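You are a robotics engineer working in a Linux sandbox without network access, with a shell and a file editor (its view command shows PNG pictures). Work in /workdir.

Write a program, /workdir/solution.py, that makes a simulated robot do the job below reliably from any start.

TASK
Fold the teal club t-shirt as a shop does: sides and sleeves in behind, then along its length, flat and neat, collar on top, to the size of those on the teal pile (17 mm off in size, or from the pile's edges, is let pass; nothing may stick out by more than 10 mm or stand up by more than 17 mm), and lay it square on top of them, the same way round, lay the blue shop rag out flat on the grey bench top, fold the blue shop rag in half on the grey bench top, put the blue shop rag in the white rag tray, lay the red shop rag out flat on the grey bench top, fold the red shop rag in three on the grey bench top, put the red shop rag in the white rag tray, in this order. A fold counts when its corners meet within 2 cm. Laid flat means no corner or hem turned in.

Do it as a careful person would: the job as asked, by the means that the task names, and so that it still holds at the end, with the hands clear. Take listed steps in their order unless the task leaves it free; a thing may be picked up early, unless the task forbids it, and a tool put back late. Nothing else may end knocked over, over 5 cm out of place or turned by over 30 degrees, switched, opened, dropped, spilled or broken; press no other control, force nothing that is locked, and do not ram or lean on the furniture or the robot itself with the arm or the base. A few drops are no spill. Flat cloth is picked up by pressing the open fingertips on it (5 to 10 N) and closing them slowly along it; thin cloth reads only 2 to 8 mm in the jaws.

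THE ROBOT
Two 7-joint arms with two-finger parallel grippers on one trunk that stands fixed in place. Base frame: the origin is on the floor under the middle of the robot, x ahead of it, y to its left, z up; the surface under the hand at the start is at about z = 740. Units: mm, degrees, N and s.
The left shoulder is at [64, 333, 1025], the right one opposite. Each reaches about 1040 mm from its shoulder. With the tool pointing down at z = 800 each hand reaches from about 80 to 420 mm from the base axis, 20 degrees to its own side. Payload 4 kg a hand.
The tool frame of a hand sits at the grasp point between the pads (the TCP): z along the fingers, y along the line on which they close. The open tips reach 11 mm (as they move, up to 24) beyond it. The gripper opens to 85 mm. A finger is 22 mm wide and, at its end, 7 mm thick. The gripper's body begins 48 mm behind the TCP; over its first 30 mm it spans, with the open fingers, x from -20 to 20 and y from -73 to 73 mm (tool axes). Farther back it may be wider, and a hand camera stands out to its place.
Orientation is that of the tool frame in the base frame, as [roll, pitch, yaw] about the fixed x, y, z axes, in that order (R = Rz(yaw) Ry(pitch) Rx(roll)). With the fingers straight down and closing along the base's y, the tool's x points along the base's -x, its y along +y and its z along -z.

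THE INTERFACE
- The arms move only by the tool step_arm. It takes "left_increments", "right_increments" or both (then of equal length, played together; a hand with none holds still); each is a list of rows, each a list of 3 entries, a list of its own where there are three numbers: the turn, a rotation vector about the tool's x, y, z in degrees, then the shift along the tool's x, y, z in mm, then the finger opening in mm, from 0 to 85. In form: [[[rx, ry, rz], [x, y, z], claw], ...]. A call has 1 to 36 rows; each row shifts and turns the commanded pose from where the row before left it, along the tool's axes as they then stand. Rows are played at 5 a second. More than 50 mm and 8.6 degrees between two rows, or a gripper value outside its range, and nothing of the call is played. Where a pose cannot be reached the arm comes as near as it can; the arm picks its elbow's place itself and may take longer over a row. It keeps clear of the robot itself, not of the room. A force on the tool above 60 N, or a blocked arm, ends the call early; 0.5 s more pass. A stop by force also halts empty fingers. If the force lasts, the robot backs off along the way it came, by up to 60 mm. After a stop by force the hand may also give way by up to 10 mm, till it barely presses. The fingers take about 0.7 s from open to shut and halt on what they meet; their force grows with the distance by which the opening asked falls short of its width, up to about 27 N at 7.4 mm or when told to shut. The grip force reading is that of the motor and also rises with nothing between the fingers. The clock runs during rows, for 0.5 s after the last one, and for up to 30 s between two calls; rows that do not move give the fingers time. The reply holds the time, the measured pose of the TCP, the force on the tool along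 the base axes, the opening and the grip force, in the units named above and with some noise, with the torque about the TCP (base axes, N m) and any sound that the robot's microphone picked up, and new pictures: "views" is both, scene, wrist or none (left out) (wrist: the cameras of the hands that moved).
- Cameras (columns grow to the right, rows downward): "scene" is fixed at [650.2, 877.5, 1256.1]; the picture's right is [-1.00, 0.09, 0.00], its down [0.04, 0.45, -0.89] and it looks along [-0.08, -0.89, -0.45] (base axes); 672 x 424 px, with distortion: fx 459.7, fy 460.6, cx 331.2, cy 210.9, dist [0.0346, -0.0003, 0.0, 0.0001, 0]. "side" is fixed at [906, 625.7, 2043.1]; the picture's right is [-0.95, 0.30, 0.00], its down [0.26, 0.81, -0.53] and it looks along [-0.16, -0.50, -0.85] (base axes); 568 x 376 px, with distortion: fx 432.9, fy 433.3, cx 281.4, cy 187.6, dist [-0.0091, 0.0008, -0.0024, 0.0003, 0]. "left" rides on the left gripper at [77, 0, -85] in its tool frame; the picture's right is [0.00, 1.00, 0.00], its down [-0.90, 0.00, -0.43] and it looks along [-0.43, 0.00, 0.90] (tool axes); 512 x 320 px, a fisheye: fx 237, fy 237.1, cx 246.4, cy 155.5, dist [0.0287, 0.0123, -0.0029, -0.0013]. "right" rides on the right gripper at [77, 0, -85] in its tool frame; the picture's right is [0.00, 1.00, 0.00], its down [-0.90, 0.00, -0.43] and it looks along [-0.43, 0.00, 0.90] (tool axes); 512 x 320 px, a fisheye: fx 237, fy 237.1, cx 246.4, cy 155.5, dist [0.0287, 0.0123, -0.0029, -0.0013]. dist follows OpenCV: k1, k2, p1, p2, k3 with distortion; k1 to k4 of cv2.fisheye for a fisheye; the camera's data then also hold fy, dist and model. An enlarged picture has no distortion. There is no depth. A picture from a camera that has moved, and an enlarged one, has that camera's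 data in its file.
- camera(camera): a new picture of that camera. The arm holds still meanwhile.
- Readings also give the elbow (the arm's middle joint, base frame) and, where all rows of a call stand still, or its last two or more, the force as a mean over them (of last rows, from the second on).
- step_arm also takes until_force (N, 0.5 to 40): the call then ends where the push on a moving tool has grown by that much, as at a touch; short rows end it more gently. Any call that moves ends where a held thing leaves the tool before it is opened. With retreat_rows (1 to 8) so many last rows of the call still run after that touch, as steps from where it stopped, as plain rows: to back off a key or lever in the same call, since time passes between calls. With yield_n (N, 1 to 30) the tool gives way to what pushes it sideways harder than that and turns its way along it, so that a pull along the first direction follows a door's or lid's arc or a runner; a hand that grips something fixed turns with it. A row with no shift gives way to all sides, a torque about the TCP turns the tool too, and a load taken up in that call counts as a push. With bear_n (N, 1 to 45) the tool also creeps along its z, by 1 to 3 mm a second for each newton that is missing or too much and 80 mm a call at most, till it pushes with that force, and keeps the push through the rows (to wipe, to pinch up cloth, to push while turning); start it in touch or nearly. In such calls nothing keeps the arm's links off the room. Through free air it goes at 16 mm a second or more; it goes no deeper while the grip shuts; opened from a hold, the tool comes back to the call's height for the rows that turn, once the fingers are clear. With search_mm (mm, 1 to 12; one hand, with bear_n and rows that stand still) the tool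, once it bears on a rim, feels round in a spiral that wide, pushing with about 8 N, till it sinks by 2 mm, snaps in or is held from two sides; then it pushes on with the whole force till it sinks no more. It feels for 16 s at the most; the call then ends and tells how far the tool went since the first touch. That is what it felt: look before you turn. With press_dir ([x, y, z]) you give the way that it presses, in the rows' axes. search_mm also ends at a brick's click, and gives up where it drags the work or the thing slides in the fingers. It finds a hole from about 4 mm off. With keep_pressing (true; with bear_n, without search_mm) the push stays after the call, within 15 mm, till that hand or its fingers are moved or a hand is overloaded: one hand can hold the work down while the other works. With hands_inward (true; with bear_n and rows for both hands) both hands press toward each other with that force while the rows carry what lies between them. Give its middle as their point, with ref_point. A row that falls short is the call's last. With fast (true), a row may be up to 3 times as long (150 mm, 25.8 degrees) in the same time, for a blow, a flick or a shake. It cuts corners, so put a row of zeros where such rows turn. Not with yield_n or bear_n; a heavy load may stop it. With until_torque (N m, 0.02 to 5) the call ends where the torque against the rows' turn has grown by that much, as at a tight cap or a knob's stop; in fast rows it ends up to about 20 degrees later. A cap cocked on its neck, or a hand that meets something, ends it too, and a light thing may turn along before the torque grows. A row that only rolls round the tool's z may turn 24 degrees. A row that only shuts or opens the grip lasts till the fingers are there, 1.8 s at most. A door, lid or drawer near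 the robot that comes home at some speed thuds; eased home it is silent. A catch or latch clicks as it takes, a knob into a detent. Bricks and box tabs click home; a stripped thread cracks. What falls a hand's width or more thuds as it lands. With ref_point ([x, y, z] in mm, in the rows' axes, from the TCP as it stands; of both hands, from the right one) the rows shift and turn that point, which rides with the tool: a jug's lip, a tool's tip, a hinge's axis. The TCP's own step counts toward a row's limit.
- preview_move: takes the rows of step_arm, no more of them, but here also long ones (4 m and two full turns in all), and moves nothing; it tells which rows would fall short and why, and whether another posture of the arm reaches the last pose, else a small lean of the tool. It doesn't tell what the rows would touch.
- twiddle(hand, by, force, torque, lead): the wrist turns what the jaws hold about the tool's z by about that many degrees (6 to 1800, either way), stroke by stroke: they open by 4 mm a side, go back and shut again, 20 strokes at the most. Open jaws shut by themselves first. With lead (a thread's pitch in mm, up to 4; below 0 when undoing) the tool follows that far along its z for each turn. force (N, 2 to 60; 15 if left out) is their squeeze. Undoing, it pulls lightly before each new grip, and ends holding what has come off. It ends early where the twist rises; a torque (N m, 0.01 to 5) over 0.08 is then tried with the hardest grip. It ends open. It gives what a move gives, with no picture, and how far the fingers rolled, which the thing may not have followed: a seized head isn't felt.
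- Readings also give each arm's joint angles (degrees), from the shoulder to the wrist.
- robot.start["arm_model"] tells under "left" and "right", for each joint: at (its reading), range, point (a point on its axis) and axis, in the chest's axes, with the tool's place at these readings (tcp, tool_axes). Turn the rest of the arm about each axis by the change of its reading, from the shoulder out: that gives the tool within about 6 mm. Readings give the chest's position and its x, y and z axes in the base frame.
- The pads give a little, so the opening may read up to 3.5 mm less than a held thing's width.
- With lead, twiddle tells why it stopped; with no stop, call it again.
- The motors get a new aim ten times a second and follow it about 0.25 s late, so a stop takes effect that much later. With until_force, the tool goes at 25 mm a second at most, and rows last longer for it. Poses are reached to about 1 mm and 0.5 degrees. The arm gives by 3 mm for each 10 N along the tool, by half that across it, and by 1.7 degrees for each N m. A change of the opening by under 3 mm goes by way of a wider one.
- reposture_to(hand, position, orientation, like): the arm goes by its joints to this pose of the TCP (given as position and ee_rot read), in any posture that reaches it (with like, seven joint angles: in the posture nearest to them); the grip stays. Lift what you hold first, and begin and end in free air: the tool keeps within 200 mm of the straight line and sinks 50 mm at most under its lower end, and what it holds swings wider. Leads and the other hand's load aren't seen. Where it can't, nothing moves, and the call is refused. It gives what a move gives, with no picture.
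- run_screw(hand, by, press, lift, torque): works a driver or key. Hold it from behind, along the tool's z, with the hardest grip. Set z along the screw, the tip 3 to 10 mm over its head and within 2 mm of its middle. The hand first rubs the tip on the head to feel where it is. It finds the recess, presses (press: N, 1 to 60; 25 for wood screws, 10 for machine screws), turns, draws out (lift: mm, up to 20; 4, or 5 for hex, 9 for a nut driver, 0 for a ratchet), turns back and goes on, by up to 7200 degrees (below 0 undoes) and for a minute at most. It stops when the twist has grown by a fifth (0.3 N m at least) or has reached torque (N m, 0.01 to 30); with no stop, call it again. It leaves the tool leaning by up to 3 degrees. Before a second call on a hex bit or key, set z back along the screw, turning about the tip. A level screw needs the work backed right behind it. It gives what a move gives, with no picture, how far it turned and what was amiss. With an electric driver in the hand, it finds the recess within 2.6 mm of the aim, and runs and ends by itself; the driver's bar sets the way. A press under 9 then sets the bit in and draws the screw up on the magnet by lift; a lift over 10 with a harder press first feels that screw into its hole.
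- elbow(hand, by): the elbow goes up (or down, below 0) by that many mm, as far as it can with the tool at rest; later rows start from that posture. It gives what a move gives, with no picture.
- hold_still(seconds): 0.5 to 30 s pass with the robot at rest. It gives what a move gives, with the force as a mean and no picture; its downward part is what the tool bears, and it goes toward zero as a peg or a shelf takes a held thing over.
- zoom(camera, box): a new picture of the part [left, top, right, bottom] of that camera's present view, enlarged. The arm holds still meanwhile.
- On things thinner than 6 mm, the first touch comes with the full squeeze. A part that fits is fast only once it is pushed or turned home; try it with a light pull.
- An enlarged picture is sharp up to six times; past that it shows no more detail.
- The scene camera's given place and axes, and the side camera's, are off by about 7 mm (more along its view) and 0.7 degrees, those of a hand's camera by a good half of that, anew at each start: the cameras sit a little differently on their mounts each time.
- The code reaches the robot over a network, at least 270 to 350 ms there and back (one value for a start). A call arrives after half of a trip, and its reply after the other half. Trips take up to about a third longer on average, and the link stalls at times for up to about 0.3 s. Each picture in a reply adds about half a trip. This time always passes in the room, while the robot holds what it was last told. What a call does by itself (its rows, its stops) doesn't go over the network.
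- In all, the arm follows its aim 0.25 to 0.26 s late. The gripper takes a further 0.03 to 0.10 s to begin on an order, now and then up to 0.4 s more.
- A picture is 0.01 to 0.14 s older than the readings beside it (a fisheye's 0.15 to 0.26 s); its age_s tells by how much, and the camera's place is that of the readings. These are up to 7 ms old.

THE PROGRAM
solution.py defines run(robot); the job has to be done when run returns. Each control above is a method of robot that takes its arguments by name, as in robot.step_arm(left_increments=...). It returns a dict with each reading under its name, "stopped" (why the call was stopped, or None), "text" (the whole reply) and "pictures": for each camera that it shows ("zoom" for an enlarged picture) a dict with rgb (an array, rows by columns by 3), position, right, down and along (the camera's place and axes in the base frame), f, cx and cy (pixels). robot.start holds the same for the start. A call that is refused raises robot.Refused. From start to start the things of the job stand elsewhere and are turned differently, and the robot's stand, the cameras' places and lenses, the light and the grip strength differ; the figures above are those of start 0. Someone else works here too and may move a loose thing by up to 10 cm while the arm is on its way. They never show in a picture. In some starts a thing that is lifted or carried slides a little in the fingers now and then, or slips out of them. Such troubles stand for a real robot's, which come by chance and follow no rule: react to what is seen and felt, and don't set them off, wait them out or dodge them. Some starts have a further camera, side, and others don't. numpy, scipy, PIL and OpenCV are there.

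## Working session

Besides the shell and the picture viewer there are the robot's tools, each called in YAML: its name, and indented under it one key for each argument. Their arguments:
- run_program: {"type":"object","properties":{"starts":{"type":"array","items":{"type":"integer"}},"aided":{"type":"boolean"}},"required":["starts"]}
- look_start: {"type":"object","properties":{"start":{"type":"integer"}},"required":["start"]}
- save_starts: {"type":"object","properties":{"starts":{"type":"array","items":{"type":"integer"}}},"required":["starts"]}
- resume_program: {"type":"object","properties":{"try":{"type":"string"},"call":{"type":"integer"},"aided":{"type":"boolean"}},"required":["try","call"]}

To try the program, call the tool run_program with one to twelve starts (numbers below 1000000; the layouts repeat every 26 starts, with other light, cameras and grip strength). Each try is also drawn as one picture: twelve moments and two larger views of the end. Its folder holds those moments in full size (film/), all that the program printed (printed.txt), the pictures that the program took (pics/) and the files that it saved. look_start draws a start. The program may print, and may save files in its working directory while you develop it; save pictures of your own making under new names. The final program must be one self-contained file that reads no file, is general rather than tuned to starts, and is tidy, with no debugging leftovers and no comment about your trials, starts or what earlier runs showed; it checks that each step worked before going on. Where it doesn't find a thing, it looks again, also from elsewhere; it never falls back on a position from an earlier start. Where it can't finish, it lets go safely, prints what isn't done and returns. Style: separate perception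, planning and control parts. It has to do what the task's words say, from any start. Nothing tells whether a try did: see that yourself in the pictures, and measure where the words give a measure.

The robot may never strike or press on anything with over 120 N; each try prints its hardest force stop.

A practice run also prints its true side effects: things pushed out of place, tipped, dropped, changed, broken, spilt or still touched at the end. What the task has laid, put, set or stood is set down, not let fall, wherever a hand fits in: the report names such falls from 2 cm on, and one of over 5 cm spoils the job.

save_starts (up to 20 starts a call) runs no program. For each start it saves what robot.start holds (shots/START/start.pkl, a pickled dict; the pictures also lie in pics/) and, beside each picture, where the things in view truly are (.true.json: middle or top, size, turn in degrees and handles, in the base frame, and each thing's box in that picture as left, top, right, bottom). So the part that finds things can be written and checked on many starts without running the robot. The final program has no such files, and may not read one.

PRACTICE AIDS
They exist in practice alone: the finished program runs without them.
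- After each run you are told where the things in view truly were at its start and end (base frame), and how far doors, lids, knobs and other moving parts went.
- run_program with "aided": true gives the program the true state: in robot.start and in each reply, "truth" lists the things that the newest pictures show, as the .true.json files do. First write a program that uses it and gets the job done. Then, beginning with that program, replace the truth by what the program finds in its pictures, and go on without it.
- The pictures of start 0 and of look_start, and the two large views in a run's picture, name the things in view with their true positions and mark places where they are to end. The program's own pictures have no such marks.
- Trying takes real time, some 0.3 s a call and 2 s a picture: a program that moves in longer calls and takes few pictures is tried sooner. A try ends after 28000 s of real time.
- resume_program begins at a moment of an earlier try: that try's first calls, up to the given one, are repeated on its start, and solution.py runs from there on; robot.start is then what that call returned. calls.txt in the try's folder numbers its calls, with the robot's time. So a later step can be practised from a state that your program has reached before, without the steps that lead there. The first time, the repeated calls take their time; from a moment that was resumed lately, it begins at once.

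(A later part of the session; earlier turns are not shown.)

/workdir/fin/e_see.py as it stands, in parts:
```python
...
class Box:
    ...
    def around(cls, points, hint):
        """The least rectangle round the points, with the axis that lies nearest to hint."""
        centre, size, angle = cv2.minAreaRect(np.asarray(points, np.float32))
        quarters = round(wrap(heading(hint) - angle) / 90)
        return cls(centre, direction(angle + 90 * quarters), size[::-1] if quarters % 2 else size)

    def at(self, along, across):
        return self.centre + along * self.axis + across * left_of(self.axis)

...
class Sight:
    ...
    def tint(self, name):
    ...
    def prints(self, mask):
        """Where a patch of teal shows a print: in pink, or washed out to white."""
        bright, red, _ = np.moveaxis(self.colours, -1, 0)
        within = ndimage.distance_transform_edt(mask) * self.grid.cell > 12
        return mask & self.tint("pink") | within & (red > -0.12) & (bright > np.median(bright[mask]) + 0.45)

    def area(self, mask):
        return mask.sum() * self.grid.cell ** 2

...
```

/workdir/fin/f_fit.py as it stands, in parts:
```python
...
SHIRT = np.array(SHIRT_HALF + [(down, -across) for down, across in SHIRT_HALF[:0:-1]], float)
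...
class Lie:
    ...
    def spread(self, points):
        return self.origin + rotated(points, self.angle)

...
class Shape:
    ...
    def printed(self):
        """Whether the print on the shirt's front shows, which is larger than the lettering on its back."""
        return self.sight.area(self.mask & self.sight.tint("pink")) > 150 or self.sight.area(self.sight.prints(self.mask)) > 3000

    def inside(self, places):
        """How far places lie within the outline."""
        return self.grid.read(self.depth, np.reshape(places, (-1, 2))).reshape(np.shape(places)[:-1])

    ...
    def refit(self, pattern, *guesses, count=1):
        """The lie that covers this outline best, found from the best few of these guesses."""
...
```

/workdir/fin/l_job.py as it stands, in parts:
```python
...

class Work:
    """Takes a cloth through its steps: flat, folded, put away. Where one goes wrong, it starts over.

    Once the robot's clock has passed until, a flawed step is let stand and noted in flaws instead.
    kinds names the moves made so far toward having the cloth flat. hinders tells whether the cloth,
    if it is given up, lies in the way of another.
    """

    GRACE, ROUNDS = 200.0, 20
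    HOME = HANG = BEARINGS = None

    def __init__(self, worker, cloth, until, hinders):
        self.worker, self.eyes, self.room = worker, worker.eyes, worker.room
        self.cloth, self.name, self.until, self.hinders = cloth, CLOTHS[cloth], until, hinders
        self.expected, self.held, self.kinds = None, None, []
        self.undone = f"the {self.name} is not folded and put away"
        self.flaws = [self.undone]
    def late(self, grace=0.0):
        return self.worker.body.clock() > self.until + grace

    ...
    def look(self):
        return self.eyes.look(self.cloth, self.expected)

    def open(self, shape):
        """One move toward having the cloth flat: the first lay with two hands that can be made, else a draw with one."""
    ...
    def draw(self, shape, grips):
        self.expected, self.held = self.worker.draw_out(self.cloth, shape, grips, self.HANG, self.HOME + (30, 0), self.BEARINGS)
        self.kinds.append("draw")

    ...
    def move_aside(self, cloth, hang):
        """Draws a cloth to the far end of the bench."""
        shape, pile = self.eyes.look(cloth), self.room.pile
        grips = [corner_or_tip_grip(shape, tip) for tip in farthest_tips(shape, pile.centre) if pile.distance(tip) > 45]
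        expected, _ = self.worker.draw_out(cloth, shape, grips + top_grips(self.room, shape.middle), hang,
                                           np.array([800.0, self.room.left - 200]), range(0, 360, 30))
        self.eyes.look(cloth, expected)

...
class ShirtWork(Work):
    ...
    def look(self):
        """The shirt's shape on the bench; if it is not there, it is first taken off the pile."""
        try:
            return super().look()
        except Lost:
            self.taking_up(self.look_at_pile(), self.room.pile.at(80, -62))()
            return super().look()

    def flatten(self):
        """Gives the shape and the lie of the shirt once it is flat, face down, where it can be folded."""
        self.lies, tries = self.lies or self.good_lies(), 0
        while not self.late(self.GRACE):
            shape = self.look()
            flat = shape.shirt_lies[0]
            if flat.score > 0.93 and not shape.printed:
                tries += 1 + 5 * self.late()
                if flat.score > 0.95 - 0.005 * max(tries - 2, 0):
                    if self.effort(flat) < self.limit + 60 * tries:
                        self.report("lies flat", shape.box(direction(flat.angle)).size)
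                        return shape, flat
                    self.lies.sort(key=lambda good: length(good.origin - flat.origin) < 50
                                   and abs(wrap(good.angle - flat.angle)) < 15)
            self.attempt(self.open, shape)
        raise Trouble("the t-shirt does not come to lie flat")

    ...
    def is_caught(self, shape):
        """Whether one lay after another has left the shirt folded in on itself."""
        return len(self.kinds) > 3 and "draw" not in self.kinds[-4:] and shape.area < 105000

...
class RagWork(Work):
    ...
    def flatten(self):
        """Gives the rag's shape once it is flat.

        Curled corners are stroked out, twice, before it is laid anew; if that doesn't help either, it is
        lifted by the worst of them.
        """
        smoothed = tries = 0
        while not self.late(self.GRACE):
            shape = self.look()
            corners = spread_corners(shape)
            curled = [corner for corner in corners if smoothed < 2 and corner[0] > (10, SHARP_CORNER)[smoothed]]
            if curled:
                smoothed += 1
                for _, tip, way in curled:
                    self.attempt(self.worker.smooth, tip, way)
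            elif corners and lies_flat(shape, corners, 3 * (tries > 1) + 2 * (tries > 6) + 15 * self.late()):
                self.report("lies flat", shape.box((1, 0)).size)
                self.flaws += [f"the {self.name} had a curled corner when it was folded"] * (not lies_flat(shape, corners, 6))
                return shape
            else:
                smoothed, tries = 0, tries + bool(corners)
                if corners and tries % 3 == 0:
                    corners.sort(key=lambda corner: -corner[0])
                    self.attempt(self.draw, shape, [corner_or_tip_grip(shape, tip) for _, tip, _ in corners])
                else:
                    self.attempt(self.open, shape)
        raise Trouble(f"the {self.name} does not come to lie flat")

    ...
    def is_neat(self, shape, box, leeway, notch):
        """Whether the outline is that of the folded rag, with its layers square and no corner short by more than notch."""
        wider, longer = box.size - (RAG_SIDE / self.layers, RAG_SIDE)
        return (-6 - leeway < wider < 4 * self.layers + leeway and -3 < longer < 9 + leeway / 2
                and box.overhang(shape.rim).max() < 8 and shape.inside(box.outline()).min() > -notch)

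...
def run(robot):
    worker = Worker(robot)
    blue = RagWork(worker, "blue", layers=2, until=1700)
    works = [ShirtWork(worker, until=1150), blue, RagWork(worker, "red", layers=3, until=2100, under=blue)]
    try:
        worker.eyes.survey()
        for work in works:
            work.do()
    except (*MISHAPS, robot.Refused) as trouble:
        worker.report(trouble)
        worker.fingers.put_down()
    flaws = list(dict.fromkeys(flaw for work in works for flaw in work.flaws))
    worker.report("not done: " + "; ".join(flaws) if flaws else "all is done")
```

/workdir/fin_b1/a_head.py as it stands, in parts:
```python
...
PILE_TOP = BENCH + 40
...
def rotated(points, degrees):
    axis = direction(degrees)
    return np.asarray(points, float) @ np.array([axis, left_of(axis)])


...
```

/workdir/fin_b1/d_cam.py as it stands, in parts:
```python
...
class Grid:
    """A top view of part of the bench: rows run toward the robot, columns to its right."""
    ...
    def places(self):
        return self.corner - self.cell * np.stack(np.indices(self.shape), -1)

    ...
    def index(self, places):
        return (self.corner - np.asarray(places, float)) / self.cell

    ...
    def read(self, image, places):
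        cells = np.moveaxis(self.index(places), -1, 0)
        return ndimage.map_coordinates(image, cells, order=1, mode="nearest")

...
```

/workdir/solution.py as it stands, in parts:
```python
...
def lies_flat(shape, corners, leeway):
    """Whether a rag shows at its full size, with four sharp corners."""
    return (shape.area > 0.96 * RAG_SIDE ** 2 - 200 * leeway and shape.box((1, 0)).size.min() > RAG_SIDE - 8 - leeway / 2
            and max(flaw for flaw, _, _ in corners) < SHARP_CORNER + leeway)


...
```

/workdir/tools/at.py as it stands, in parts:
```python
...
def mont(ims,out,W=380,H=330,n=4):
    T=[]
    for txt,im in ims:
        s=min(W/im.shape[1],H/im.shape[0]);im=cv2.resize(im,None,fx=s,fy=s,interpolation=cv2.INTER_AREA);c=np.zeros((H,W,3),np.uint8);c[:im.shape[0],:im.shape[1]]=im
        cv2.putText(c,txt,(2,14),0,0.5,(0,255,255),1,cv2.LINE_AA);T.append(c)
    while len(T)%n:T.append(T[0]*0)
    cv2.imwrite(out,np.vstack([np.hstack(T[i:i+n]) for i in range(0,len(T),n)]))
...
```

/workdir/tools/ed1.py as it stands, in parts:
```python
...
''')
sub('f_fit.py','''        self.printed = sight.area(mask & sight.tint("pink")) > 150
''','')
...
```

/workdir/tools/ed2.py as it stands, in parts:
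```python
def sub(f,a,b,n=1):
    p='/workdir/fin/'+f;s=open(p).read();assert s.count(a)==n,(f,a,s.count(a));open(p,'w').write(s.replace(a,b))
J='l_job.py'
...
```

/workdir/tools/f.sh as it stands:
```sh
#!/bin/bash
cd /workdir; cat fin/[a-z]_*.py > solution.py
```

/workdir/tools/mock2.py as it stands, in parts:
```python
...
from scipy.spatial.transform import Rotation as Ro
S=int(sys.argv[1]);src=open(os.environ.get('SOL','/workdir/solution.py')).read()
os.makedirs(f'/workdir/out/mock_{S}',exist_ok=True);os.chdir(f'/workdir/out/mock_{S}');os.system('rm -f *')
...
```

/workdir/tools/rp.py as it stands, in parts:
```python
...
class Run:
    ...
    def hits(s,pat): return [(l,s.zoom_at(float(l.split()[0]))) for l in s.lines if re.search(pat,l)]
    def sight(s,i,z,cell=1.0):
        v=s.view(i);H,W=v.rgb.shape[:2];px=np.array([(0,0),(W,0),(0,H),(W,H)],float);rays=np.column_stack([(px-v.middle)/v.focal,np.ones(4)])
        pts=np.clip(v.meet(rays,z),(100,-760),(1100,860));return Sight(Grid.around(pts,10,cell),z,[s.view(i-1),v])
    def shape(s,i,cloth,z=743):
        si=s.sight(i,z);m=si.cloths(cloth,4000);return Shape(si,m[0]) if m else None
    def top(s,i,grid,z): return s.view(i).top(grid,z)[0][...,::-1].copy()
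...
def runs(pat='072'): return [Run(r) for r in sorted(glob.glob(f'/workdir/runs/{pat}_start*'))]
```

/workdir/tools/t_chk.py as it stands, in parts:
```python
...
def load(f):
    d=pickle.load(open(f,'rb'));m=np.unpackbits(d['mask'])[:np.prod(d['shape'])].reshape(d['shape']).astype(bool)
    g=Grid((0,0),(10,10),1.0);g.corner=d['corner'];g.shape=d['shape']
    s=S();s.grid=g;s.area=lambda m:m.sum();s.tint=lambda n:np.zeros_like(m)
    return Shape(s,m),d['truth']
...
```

```bash
cd /workdir; sed -i 's/box.overhang(shape.rim).max() < 8 and shape.inside/box.overhang(shape.rim).max() < 7 and shape.inside/' fin/l_job.py; bash tools/f.sh; cd tools; cat > t_pr.py <<'EOF'
from rp import *
ims=[]
for R in runs('072'):
    for l,i in R.hits('t-shirt lies flat|is on the pile'):
        z=743 if 'flat' in l else PILE_TOP+12
        sh=R.shape(i,'teal',z);s=sh.sight;p=s.prints(sh.mask)
        print(R.name,l,s.area(sh.mask&s.tint('pink')),s.area(p),sh.printed)
        if 'flat' in l:
            g=Grid.around(sh.centre,260,2.0);im=R.top(i,g,z);m=s.grid.read(p.astype(float),g.places().reshape(-1,2)).reshape(g.shape)>0.5;im[m]=(0,255,255);ims.append((R.name+f' {s.area(p):.0f}',im))
mont(ims,'/workdir/out/p.png',260,260,6)
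EOF
python3 t_pr.py; (python3 mock2.py 3 > /workdir/out/m3.txt 2>&1 & python3 mock2.py 14 > /workdir/out/m14.txt 2>&1 &)
```

```text
104   218 s  the t-shirt lies flat: 420 x 326 mm 0.0 0.0 False
104   372 s  the t-shirt is on the pile: 227 x 202 mm 3338.0 5600.0 True
104   620 s  the t-shirt lies flat: 422 x 323 mm 0.0 0.0 False
104   772 s  the t-shirt is on the pile: 237 x 194 mm 3191.0 5698.0 True
105   403 s  the t-shirt lies flat: 414 x 325 mm 0.0 0.0 False
105   559 s  the t-shirt is on the pile: 242 x 201 mm 3234.0 5237.0 True
106   247 s  the t-shirt lies flat: 411 x 320 mm 0.0 0.0 False
106   419 s  the t-shirt is on the pile: 237 x 197 mm 3297.0 5452.0 True
107   263 s  the t-shirt lies flat: 418 x 321 mm 0.0 0.0 False
107   430 s  the t-shirt is on the pile: 225 x 195 mm 3262.0 4556.0 True
109   309 s  the t-shirt lies flat: 413 x 326 mm 0.0 0.0 False
109   470 s  the t-shirt is on the pile: 234 x 201 mm 3405.0 5464.0 True
109   785 s  the t-shirt lies flat: 414 x 325 mm 0.0 0.0 False
109   936 s  the t-shirt is on the pile: 243 x 198 mm 3150.0 5592.0 True
111   217 s  the t-shirt lies flat: 415 x 325 mm 0.0 0.0 False
111   377 s  the t-shirt is on the pile: 235 x 191 mm 3370.0 4334.0 True
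113   288 s  the t-shirt lies flat: 418 x 325 mm 0.0 0.0 False
113   436 s  the t-shirt is on the pile: 239 x 188 mm 3431.0 5575.0 True
116   371 s  the t-shirt lies flat: 414 x 325 mm 0.0 0.0 False
116   759 s  the t-shirt lies flat: 419 x 322 mm 0.0 0.0 False
116   922 s  the t-shirt is on the pile: 233 x 216 mm 3231.0 5618.0 True
118   179 s  the t-shirt lies flat: 406 x 366 mm 0.0 0.0 False
118   524 s  the t-shirt lies flat: 409 x 323 mm 0.0 0.0 False
118   755 s  the t-shirt is on the pile: 222 x 214 mm 3207.0 5532.0 True
122   236 s  the t-shirt lies flat: 416 x 366 mm 0.0 0.0 False
122   413 s  the t-shirt is on the pile: 238 x 190 mm 3288.0 5187.0 True
125   364 s  the t-shirt lies flat: 419 x 329 mm 0.0 0.0 False
125   529 s  the t-shirt is on the pile: 237 x 213 mm 3200.0 5465.0 True
127   230 s  the t-shirt lies flat: 418 x 324 mm 0.0 6235.0 True
127   404 s  the t-shirt is on the pile: 229 x 188 mm 0.0 0.0 False
127   681 s  the t-shirt lies flat: 416 x 326 mm 0.0 0.0 False
127   864 s  the t-shirt is on the pile: 239 x 226 mm 2884.0 3538.0 True
```

View /workdir/out/p.png

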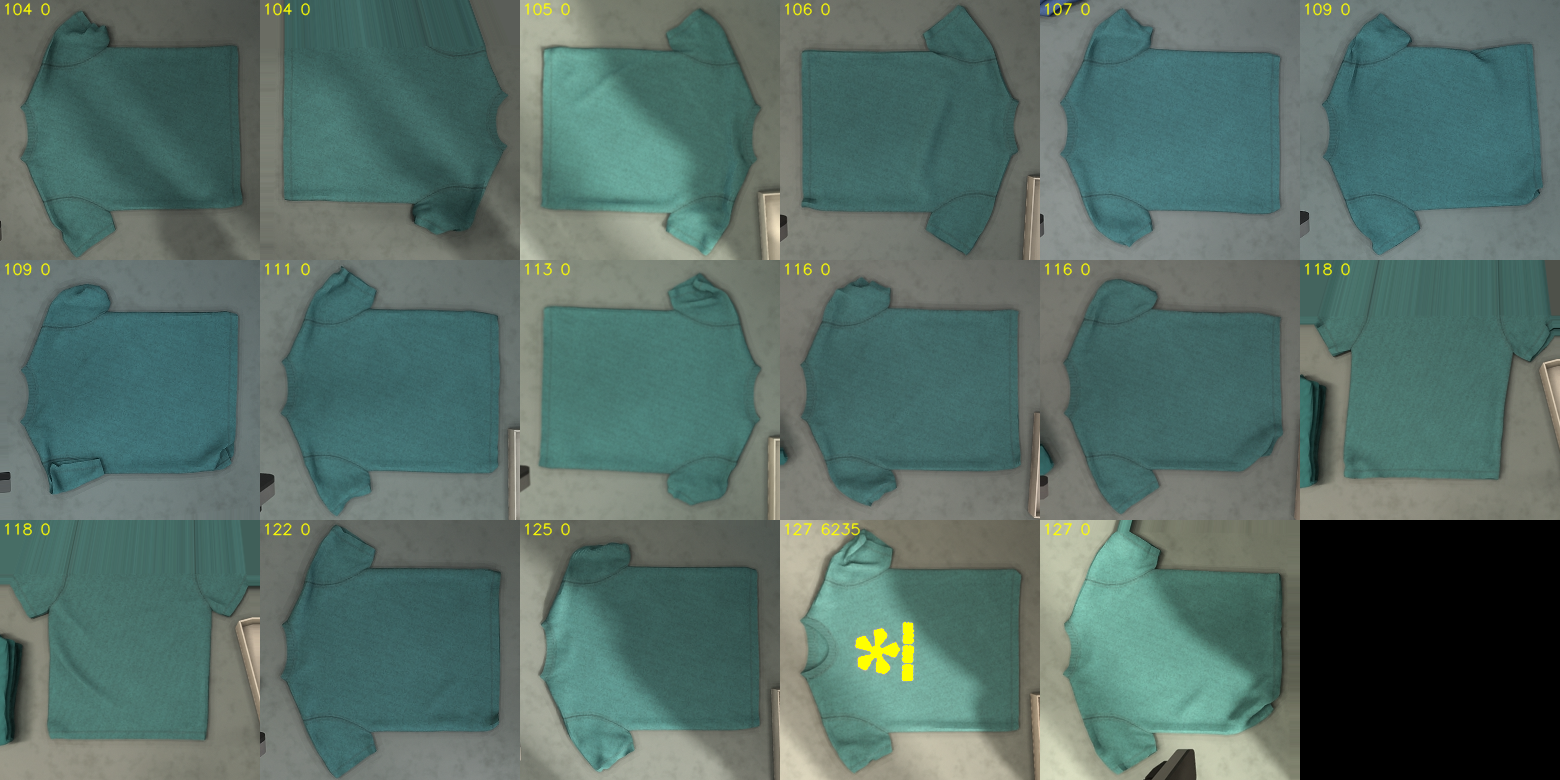

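```bash
cd /workdir/tools; cat > t_hc.py <<'EOF'
from rp import *
for R in runs('072'):
    for l,i in R.hits('t-shirt lies flat'):
        sh=R.shape(i,'teal',743);c=sh.centre
        f=sh.refit(SHIRT,*[np.array([*(c-rotated((225,0),a)),a]) for a in range(0,360,10)],count=2)
        k=R.lines.index(l)
        print(R.name,l[:7],round(f.score,3),[round(float(sh.inside(f.at(SHIRT[j])))) for j in (9,10)],[round(float(sh.inside(f.at((136,s*231))))) for s in (1,-1)],'|',' ; '.join(x[21:] for x in R.lines[k+1:k+5]))
EOF
python3 t_hc.py; cat ../out/m3.txt ../out/m14.txt
```

```text
104   218 s 0.968 [4, -1] [-4, 1] | has its sides folded in: 427 x 170 mm ; is folded: 221 x 177 mm ; is on the pile: 227 x 202 mm ; does not lie square on the pile
104   620 s 0.894 [-8, -1] [-9, -12] | has its sides folded in: 425 x 168 mm ; is folded: 219 x 172 mm ; is on the pile: 237 x 194 mm ; are empty
105   403 s 0.971 [-2, 0] [-4, 4] | has its sides folded in: 427 x 171 mm ; is folded: 218 x 174 mm ; is on the pile: 242 x 201 mm ;  lies flat: 271 x 269 mm
106   247 s 0.974 [-5, 0] [0, 3] | has its sides folded in: 425 x 174 mm ; is folded: 221 x 181 mm ; is on the pile: 237 x 197 mm ;  lies flat: 270 x 275 mm
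107   263 s 0.969 [-5, 1] [-3, 1] | has its sides folded in: 426 x 165 mm ; is folded: 218 x 175 mm ; is on the pile: 225 x 195 mm ;  lies flat: 271 x 272 mm
109   309 s 0.967 [-2, -14] [1, -2] | has its sides folded in: 424 x 158 mm ; is folded: 221 x 166 mm ; is on the pile: 234 x 201 mm ; does not lie square on the pile
109   785 s 0.932 [0, -17] [-15, -45] | has its sides folded in: 420 x 181 mm ; is folded: 223 x 185 mm ; is on the pile: 243 x 198 mm ;  lies flat: 273 x 271 mm
111   217 s 0.974 [-6, -3] [1, -5] | has its sides folded in: 424 x 169 mm ; is folded: 214 x 178 mm ; is on the pile: 235 x 191 mm ;  lies flat: 272 x 273 mm
113   288 s 0.967 [0, 2] [-6, 0] | has its sides folded in: 423 x 166 mm ; is folded: 221 x 169 mm ; is on the pile: 239 x 188 mm ;  lies flat: 270 x 273 mm
116   371 s 0.967 [0, -2] [-13, -1] | has its sides folded in: 425 x 171 mm ; nnot fold the hem up ; lies flat: 419 x 322 mm ; has its sides folded in: 421 x 166 mm
116   759 s 0.955 [-8, -34] [-13, -1] | has its sides folded in: 421 x 166 mm ; is folded: 226 x 184 mm ; is on the pile: 233 x 216 mm ;  lies flat: 273 x 274 mm
118   179 s 0.802 [-14, 1] [6, -6] | has its sides folded in: 423 x 173 mm ; is folded: 222 x 173 mm ; is folded: 207 x 182 mm ; is not folded neatly to size
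118   524 s 0.815 [-3, -1] [0, 0] | has its sides folded in: 420 x 176 mm ; is folded: 219 x 179 mm ; is folded: 208 x 190 mm ; is on the pile: 222 x 214 mm
122   236 s 0.963 [-2, -6] [7, 1] | has its sides folded in: 427 x 169 mm ; is folded: 219 x 176 mm ; is on the pile: 238 x 190 mm ; are empty
125   364 s 0.967 [-1, 0] [-18, 1] | has its sides folded in: 425 x 176 mm ; is folded: 223 x 179 mm ; is on the pile: 237 x 213 mm ; does not lie square on the pile
127   230 s 0.972 [1, -1] [1, -1] | has its sides folded in: 422 x 169 mm ; is folded: 219 x 177 mm ; is on the pile: 229 x 188 mm ; does not lie square on the pile
127   681 s 0.955 [-2, -37] [2, 2] | has its sides folded in: 428 x 175 mm ; is folded: 218 x 186 mm ; is on the pile: 239 x 226 mm ;  lies flat: 273 x 273 mm
```

```bash
cd /workdir; cat > tools/ed3.py <<'EOF'
def sub(f,a,b,n=1):
    p='/workdir/fin/'+f;s=open(p).read();assert s.count(a)==n,(f,a,s.count(a));open(p,'w').write(s.replace(a,b))
sub('f_fit.py','''"""Whether the print on the shirt's front shows, which is larger than the lettering on its back."""''','''"""Whether the print on the shirt's front shows."""''')
sub('f_fit.py','self.sight.prints(self.mask)) > 3000','self.sight.prints(self.mask)) > 1500')
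sub('l_job.py','''                if flat.score > 0.95 - 0.005 * max(tries - 2, 0):
''','''                whole = shape.inside(flat.spread(SHIRT[9:11])).min() > -22 or self.late()
                if whole and flat.score > 0.95 - 0.005 * max(tries - 2, 0):
''')
EOF
python3 tools/ed3.py; sleep 45; cat out/m3.txt out/m14.txt; cat runs/072_start118/printed.txt; grep -v '^ *$' runs/072_start118/calls.txt | head -0
```

```text
  139 s  the t-shirt lies flat: 413 x 352 mm
SHORT right [ 5.71624563e+02 -3.48650910e+01  8.31387677e+02  2.69310806e+02
 -2.99885392e+01  3.46306517e-01]
  181 s  the t-shirt has its sides folded in: 418 x 171 mm
  207 s  the t-shirt is folded: 226 x 169 mm
  262 s  the t-shirt is on the pile: 230 x 179 mm
  325 s  the blue rag lies flat: 272 x 270 mm
  348 s  the blue rag is folded: 136 x 268 mm
  348 s  the blue rag is not folded neatly
  378 s  the blue rag lies flat: 270 x 272 mm
  402 s  the blue rag is folded: 134 x 270 mm
  438 s  the blue rag is in the tray: 135 x 271 mm
  521 s  the red rag lies flat: 272 x 270 mm
  542 s  the red rag is folded: 96 x 268 mm
  542 s  the red rag is not folded neatly
  602 s  the red rag lies flat: 272 x 272 mm
  622 s  the red rag is folded: 96 x 270 mm
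  664 s  the red rag is in the tray: 94 x 270 mm
  664 s  all is done
start 3 sim 665 s, real 79 s
  179 s  the t-shirt lies flat: 406 x 366 mm
  266 s  the t-shirt has its sides folded in: 423 x 173 mm
  289 s  the t-shirt is folded: 222 x 173 mm
  348 s  the t-shirt is folded: 207 x 182 mm
  348 s  the t-shirt is not folded neatly to size
  524 s  the t-shirt lies flat: 409 x 323 mm
  590 s  the t-shirt has its sides folded in: 420 x 176 mm
  619 s  the t-shirt is folded: 219 x 179 mm
  686 s  the t-shirt is folded: 208 x 190 mm
  755 s  the t-shirt is on the pile: 222 x 214 mm
  755 s  the t-shirt does not lie square on the pile
  995 s  the t-shirt does not come to lie flat
 1132 s  the blue rag is not to be found
 1160 s  the blue rag is not to be found
 1192 s  the blue rag is not to be found
 1218 s  the blue rag is not to be found
 1244 s  the blue rag is not to be found
 1269 s  the blue rag is not to be found
 1294 s  the blue rag is not to be found
 1319 s  the blue rag is not to be found
 1344 s  the blue rag is not to be found
 1370 s  the blue rag is not to be found
 1397 s  the blue rag is not to be found
 1423 s  the blue rag is not to be found
 1839 s  the red rag lies flat: 268 x 274 mm
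 1839 s  the hands cannot fold the red rag
 2026 s  the red rag lies flat: 271 x 274 mm
 2026 s  the hands cannot fold the red rag
 2060 s  not done: the t-shirt is not folded and put away; the blue rag is not folded and put away; the red rag is not folded and put away
```

```bash
cd /workdir; ls runs/072_start118 runs/072_start118/film; cat runs/072_start116/printed.txt runs/072_start125/printed.txt
```

```text
runs/072_start118:
calls.txt
film
film.png
pics
printed.txt
solution.py

runs/072_start118/film:
00_0s.png
01_39s.png
02_130s.png
03_218s.png
04_322s.png
05_448s.png
06_747s.png
07_1035s.png
08_1286s.png
09_1501s.png
10_1850s.png
11_2061s.png
  371 s  the t-shirt lies flat: 414 x 325 mm
  433 s  the t-shirt has its sides folded in: 425 x 171 mm
  433 s  the hands cannot fold the hem up
  759 s  the t-shirt lies flat: 419 x 322 mm
  819 s  the t-shirt has its sides folded in: 421 x 166 mm
  864 s  the t-shirt is folded: 226 x 184 mm
  922 s  the t-shirt is on the pile: 233 x 216 mm
 1451 s  the blue rag lies flat: 273 x 274 mm
 1468 s  the fingers did not get the fold
 1533 s  the blue rag lies flat: 273 x 274 mm
 1562 s  the blue rag is folded: 135 x 273 mm
 1603 s  the blue rag is in the tray: 135 x 277 mm
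 1734 s  the red rag lies flat: 271 x 272 mm
 1754 s  the red rag is folded: 96 x 279 mm
 1798 s  the red rag is in the tray: 89 x 277 mm
 1798 s  not done: the t-shirt does not lie square on the pile; the blue rag had a curled corner when it was folded
  364 s  the t-shirt lies flat: 419 x 329 mm
  416 s  the t-shirt has its sides folded in: 425 x 176 mm
  450 s  the t-shirt is folded: 223 x 179 mm
  529 s  the t-shirt is on the pile: 237 x 213 mm
  529 s  the t-shirt does not lie square on the pile
  992 s  the t-shirt does not come to lie flat
 1402 s  the blue rag lies flat: 271 x 266 mm
 1418 s  the fingers did not get the fold
 1427 s  the blue rag lies flat: 271 x 263 mm
 1442 s  the fingers did not get the fold
 1450 s  the blue rag lies flat: 272 x 263 mm
 1471 s  the fingers did not get the fold
 1478 s  the blue rag lies flat: 273 x 264 mm
 1502 s  the fingers did not get the fold
 1509 s  the blue rag lies flat: 272 x 263 mm
 1548 s  the blue rag is folded: 138 x 259 mm
 1553 s  the hands cannot put the blue rag in the tray
 1618 s  the blue rag does not come to lie flat
 1713 s  the red rag lies flat: 265 x 270 mm
 1713 s  the hands cannot fold the red rag
 1927 s  the red rag lies flat: 271 x 273 mm
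 1927 s  the hands cannot fold the red rag
 2077 s  the red rag does not come to lie flat
 2077 s  not done: the t-shirt is not folded and put away; the blue rag is not folded and put away; the red rag is not folded and put away
```

View /workdir/runs/072_start118/film/03_218s.png

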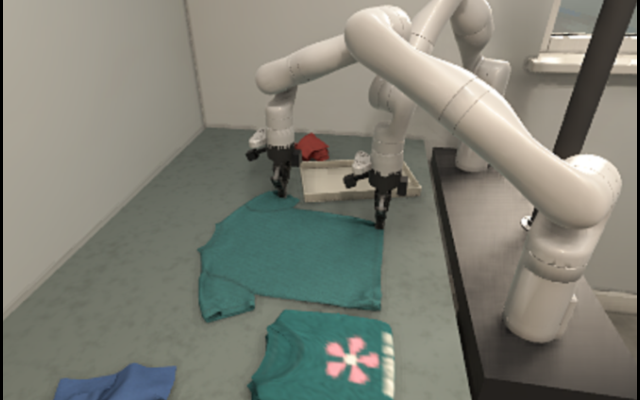

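```bash
cd /workdir; cat out/m14.txt; cat tools/t_lies.py; cat tools/t_pl.py; python3 - <<'EOF'
import pickle
L=pickle.load(open('/workdir/out/layouts.pkl','rb'))
for s in sorted(L):
    T=L[s];f=lambda n:[round(v) for v in T[n]['centre'][:2]] if n in T else None
    print(s,'tray',f('white rag tray'),round(T['white rag tray']['yaw']),'teal',f('teal club t-shirt'),'blue',f('blue shop rag'),'red',f('red shop rag'),round(T['grey bench top_top']['top'][1]))
EOF
```

```text
import sys,pickle;sys.path.insert(0,'tools');from load import load;load(globals(),'y')
exec(open('src/z_dev.py').read().split('NAMES=')[0]);hook=lambda *a:None
S=int(sys.argv[1]);T=pickle.load(open('out/layouts.pkl','rb'))[S];off=T['grey bench top_top']['top'][1]+10
PILES={0:(369,433,-77),1:(505,532,-82),2:(370,485,-102),3:(452,399,-98),5:(407,396,-95),7:(379,468,-62),8:(465,477,-90),9:(390,484,-85),11:(406,486,-119),14:(421,488,-90),15:(498,536,-94),16:(464,480,-77),19:(406,483,-107)}
class R: start=pickle.load(open(f'shots/{S}/start.pkl','rb'))
W=Worker(R());p=PILES[S];t=T['white rag tray'];room=W.room;room.pile=Box(p[:2],direction(p[2]+90),(217,179));room.tray=Box(t['centre'][:2],direction(t['yaw']),(330,200));room.left,room.right=600+off,-600+off
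class Blob:
    def __init__(s,c,r): s.c,s.r=np.array(c),r
    def inside(s,p): return s.r-np.linalg.norm(p-s.c,axis=-1)
room.cloths=dict(red=Blob((600,-440+off),110),blue=Blob((800,520+off),100));J=ShirtWork(W)
def desc(moves,play=0):
    for k,m in enumerate(moves):
        for g in m.grips: g.play=play
        h=W.holds(m)
        if h: return '%3.0f/%d '%(h[0].cost,k)+' '.join('%s t%2.0f l%2.0f'%(x.hand[0],length(x.pinch[4:]),length(x.lean)) for x in h)
    return '-'*25
foot=cover_points((SHIRT-(5,0))*(1,1.06))
for b in eval(sys.argv[2]):
    def bother(places,bearing): return 0.3*np.linalg.norm(places+direction(bearing)*215-eval(sys.argv[3]),axis=1)
    for o,a,c in itertools.islice(room.placings('teal',foot,[b],bother),2):
        lie=Lie(SHIRT,*o,a);down=direction(a);t0=time.time()
        print(a,o,'crowd %3.0f'%(c-bother(o[None],a)[0]),*[desc(side_folds(as_planned,lie,s,lie.at((0,s*92)),s*left_of(down)))+' |' for s in(1,-1)],desc(hem_folds(as_planned,Box(lie.at((215,0)),-down,(431,185)))),'|',desc(pile_transfers(as_planned,Box(lie.at((112,0)),down,(225,185)),room.pile)),'%.1fs'%(time.time()-t0),flush=True)
from rp import *
import solution as S
class Rb:
    class Refused(Exception): pass
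def worker(R,layout):
    rb=Rb();rb.start=pickle.load(open(f'/workdir/shots/{layout}/start.pkl','rb'));w=Worker(rb);V=[R.view(i) for i in range(6)];e=w.eyes;e.sample=V[0]
    w.room.left=bench_end(Sight(e.WHOLE,BENCH,V[:1]),1);w.room.right=bench_end(Sight(e.WHOLE,BENCH,V[1:2]),-1);e.note_pile(V[0]);e.note_tray(V[1]);return w
def show(w,moves):
    for k,m in enumerate(moves):
        h=w.holds(m)
        if h: print('   move',k,[(x.hand,x.pinch.round(0).tolist(),round(x.stance.askew),x.lean.round().tolist()) for x in h],round(h[0].cost));return
        print('   move',k,'no; gap',round(m.finger_gap(w.room)))
if __name__=='__main__':
  for R in runs('072'):
    if R.name not in sys.argv[1].split(','): continue
    lay=int(R.name)%26;w=worker(R,lay if os.path.exists(f'/workdir/shots/{lay}') else 0);last=None
    for l,i in R.hits(sys.argv[2]):
        cl='blue' if 'blue' in l else 'red';sh=R.shape(i,cl,745);b=sh.box((1,0));b=b if b.size[0]<b.size[1] else sh.box((0,1))
        if last is not None and length(last-b.centre)<8: continue
        last=b.centre;nxt=R.lines[R.lines.index(l)+1][8:50];print(R.name,l,b.centre,b.axis,'->',nxt)
        for sg in (1,-1): show(w,tray_transfers(sh.edge,Box(b.centre,b.axis*sg,b.size),2 if cl=='blue' else 3,w.room.tray,TRAY_FLOOR+5*(cl=='red')))
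0 tray [341, -432] -89 teal [408, 25] blue [627, 401] red [587, -444] -10
1 tray [335, -296] -86 teal [425, 122] blue [637, 501] red [587, -344] 90
2 tray [324, -340] -93 teal [433, 114] blue [627, 501] red [587, -344] 90
3 tray [334, -434] -95 teal [436, 49] blue [634, 394] red [587, -444] -10
4 tray [316, -294] -92 teal [421, 124] blue [630, 498] red [587, -344] 90
5 tray [321, -431] -89 teal [407, 43] blue [629, 398] red [587, -444] -10
6 tray [337, -314] -95 teal [389, 127] blue [631, 499] red [587, -344] 90
7 tray [320, -361] -90 teal [444, 90] blue [627, 451] red [587, -394] 40
8 tray [328, -214] 87 teal [430, 137] blue [636, 497] red [587, -344] 90
9 tray [327, -319] -90 teal [431, 111] blue [627, 501] red [587, -344] 90
10 tray [331, -306] -84 teal [393, 90] blue [630, 498] red [587, -344] 90
11 tray [333, -304] -87 teal [435, 107] blue [630, 498] red [587, -344] 90
12 tray [340, -391] -94 teal [459, 7] blue [630, 397] red [587, -444] -10
13 tray [335, -355] 86 teal [419, 102] blue [630, 448] red [587, -394] 40
14 tray [413, -166] 15 teal [459, 107] blue [632, 497] red [587, -344] 90
15 tray [343, -280] -90 teal [393, 112] blue [639, 495] red [587, -344] 90
16 tray [334, -330] -84 teal [455, 164] blue [636, 496] red [587, -344] 90
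17 tray [313, -314] -93 teal [441, 135] blue [633, 496] red [587, -344] 90
18 tray [341, -325] -89 teal [438, 114] blue [627, 501] red [587, -344] 90
19 tray [340, -200] -91 teal [409, 120] blue [630, 498] red [587, -344] 90
20 tray [334, -432] -85 teal [417, 10] blue [636, 395] red [587, -444] -10
21 tray [334, -313] -88 teal [461, 149] blue [627, 501] red [587, -344] 90
22 tray [314, -374] -91 teal [458, 96] blue [632, 448] red [587, -394] 40
23 tray [322, -311] -87 teal [420, 115] blue [633, 497] red [587, -344] 90
24 tray [331, -308] -84 teal [459, 107] blue [636, 498] red [587, -344] 90
25 tray [331, -310] -81 teal [413, 126] blue [635, 498] red [587, -344] 90
```

```bash
cd /workdir; cat out/m14.txt; pkill -f mock2.py; python3 - <<'EOF'
def sub(f,a,b,n=1):
    p='/workdir/fin/'+f;s=open(p).read();assert s.count(a)==n,(f,a,s.count(a));open(p,'w').write(s.replace(a,b))
sub('l_job.py','until=1700','until=0.8 * PATIENCE');sub('l_job.py','until=1150','until=0.55 * PATIENCE');sub('l_job.py','until=2100','until=PATIENCE')
sub('l_job.py','''class Work:
''','''PATIENCE = 2100.0  # seconds after which no step is done over any more


class Work:
''')
EOF
bash tools/f.sh
# variant that forces the rare paths
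python3 - <<'EOF'
s=open('/workdir/solution.py').read()
s=s.replace('PATIENCE = 2100.0','PATIENCE = 700.0').replace('GRACE, ROUNDS = 200.0, 20','GRACE, ROUNDS = 10.0, 20').replace('whole and flat.score > 0.95','False and flat.score > 0.95').replace('elif corners and lies_flat(shape, corners, 3','elif corners and tries > 3 and lies_flat(shape, corners, 3').replace('"draw" not in self.kinds[-4:] and shape.area < 105000','"draw" not in self.kinds[-4:]')
s=s.replace('''        self.kinds.append("draw")''','''        self.kinds.append("draw");print(self.cloth,self.kinds,flush=True)''').replace('''        self.eyes.look(cloth, expected)''','''        self.eyes.look(cloth, expected);print('aside',cloth,flush=True)''')
open('/workdir/out/var.py','w').write(s)
EOF
cd tools; (timeout 170 python3 -u mock2.py 8 > ../out/m8.txt 2>&1 & SOL=/workdir/out/var.py timeout 170 python3 -u mock2.py 15 > ../out/m15.txt 2>&1; wait); cat ../out/m8.txt ../out/m15.txt
```

```text
  144 s  the t-shirt lies flat: 412 x 350 mm
SHORT right [ 6.34579616e+02 -1.80647902e+02  8.31955745e+02  2.70825549e+02
 -2.71012855e+01  3.58124738e-01]
  193 s  the t-shirt has its sides folded in: 416 x 171 mm
  219 s  the t-shirt is folded: 226 x 169 mm
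  277 s  the t-shirt is on the pile: 237 x 182 mm
  360 s  the blue rag lies flat: 270 x 272 mm
  383 s  the blue rag is folded: 134 x 270 mm
  422 s  the blue rag is in the tray: 135 x 271 mm
  505 s  the red rag lies flat: 270 x 270 mm
  525 s  the red rag is folded: 94 x 270 mm
  562 s  the red rag is in the tray: 93 x 272 mm
  562 s  all is done
start 8 sim 563 s, real 44 s
aside blue
teal ['draw']
teal ['draw', 'ends', 'shoulders', 'shoulders', 'third', 'draw']
teal ['draw', 'ends', 'shoulders', 'shoulders', 'third', 'draw', 'draw']
teal ['draw', 'ends', 'shoulders', 'shoulders', 'third', 'draw', 'draw', 'ends', 'shoulders', 'shoulders', 'hem', 'draw']
  417 s  the t-shirt does not come to lie flat
aside teal
blue ['draw']
  593 s  the blue rag does not come to lie flat
aside blue
red ['draw']
  733 s  the red rag does not come to lie flat
  733 s  not done: the t-shirt is not folded and put away; the blue rag is not folded and put away; the red rag is not folded and put away
start 15 sim 733 s, real 49 s
```

```bash
cd /workdir; sed -i 's/^PATIENCE = 2100.0/PATIENCE = 2000.0/' fin/l_job.py; bash tools/f.sh; python3 -m pyflakes solution.py 2>&1 | head; python3 -c "import solution; print(solution.PATIENCE)"; awk 'length>132' solution.py | wc -l; cp solution.py out/batch2_solution.py; cd tools; (SOL=/workdir/out/batch2_solution.py nohup timeout 900 python3 -u mock2.py 14 > ../out/m14.txt 2>&1 &)
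```

```text
python3.13: No module named pyflakes
2000.0
0
```

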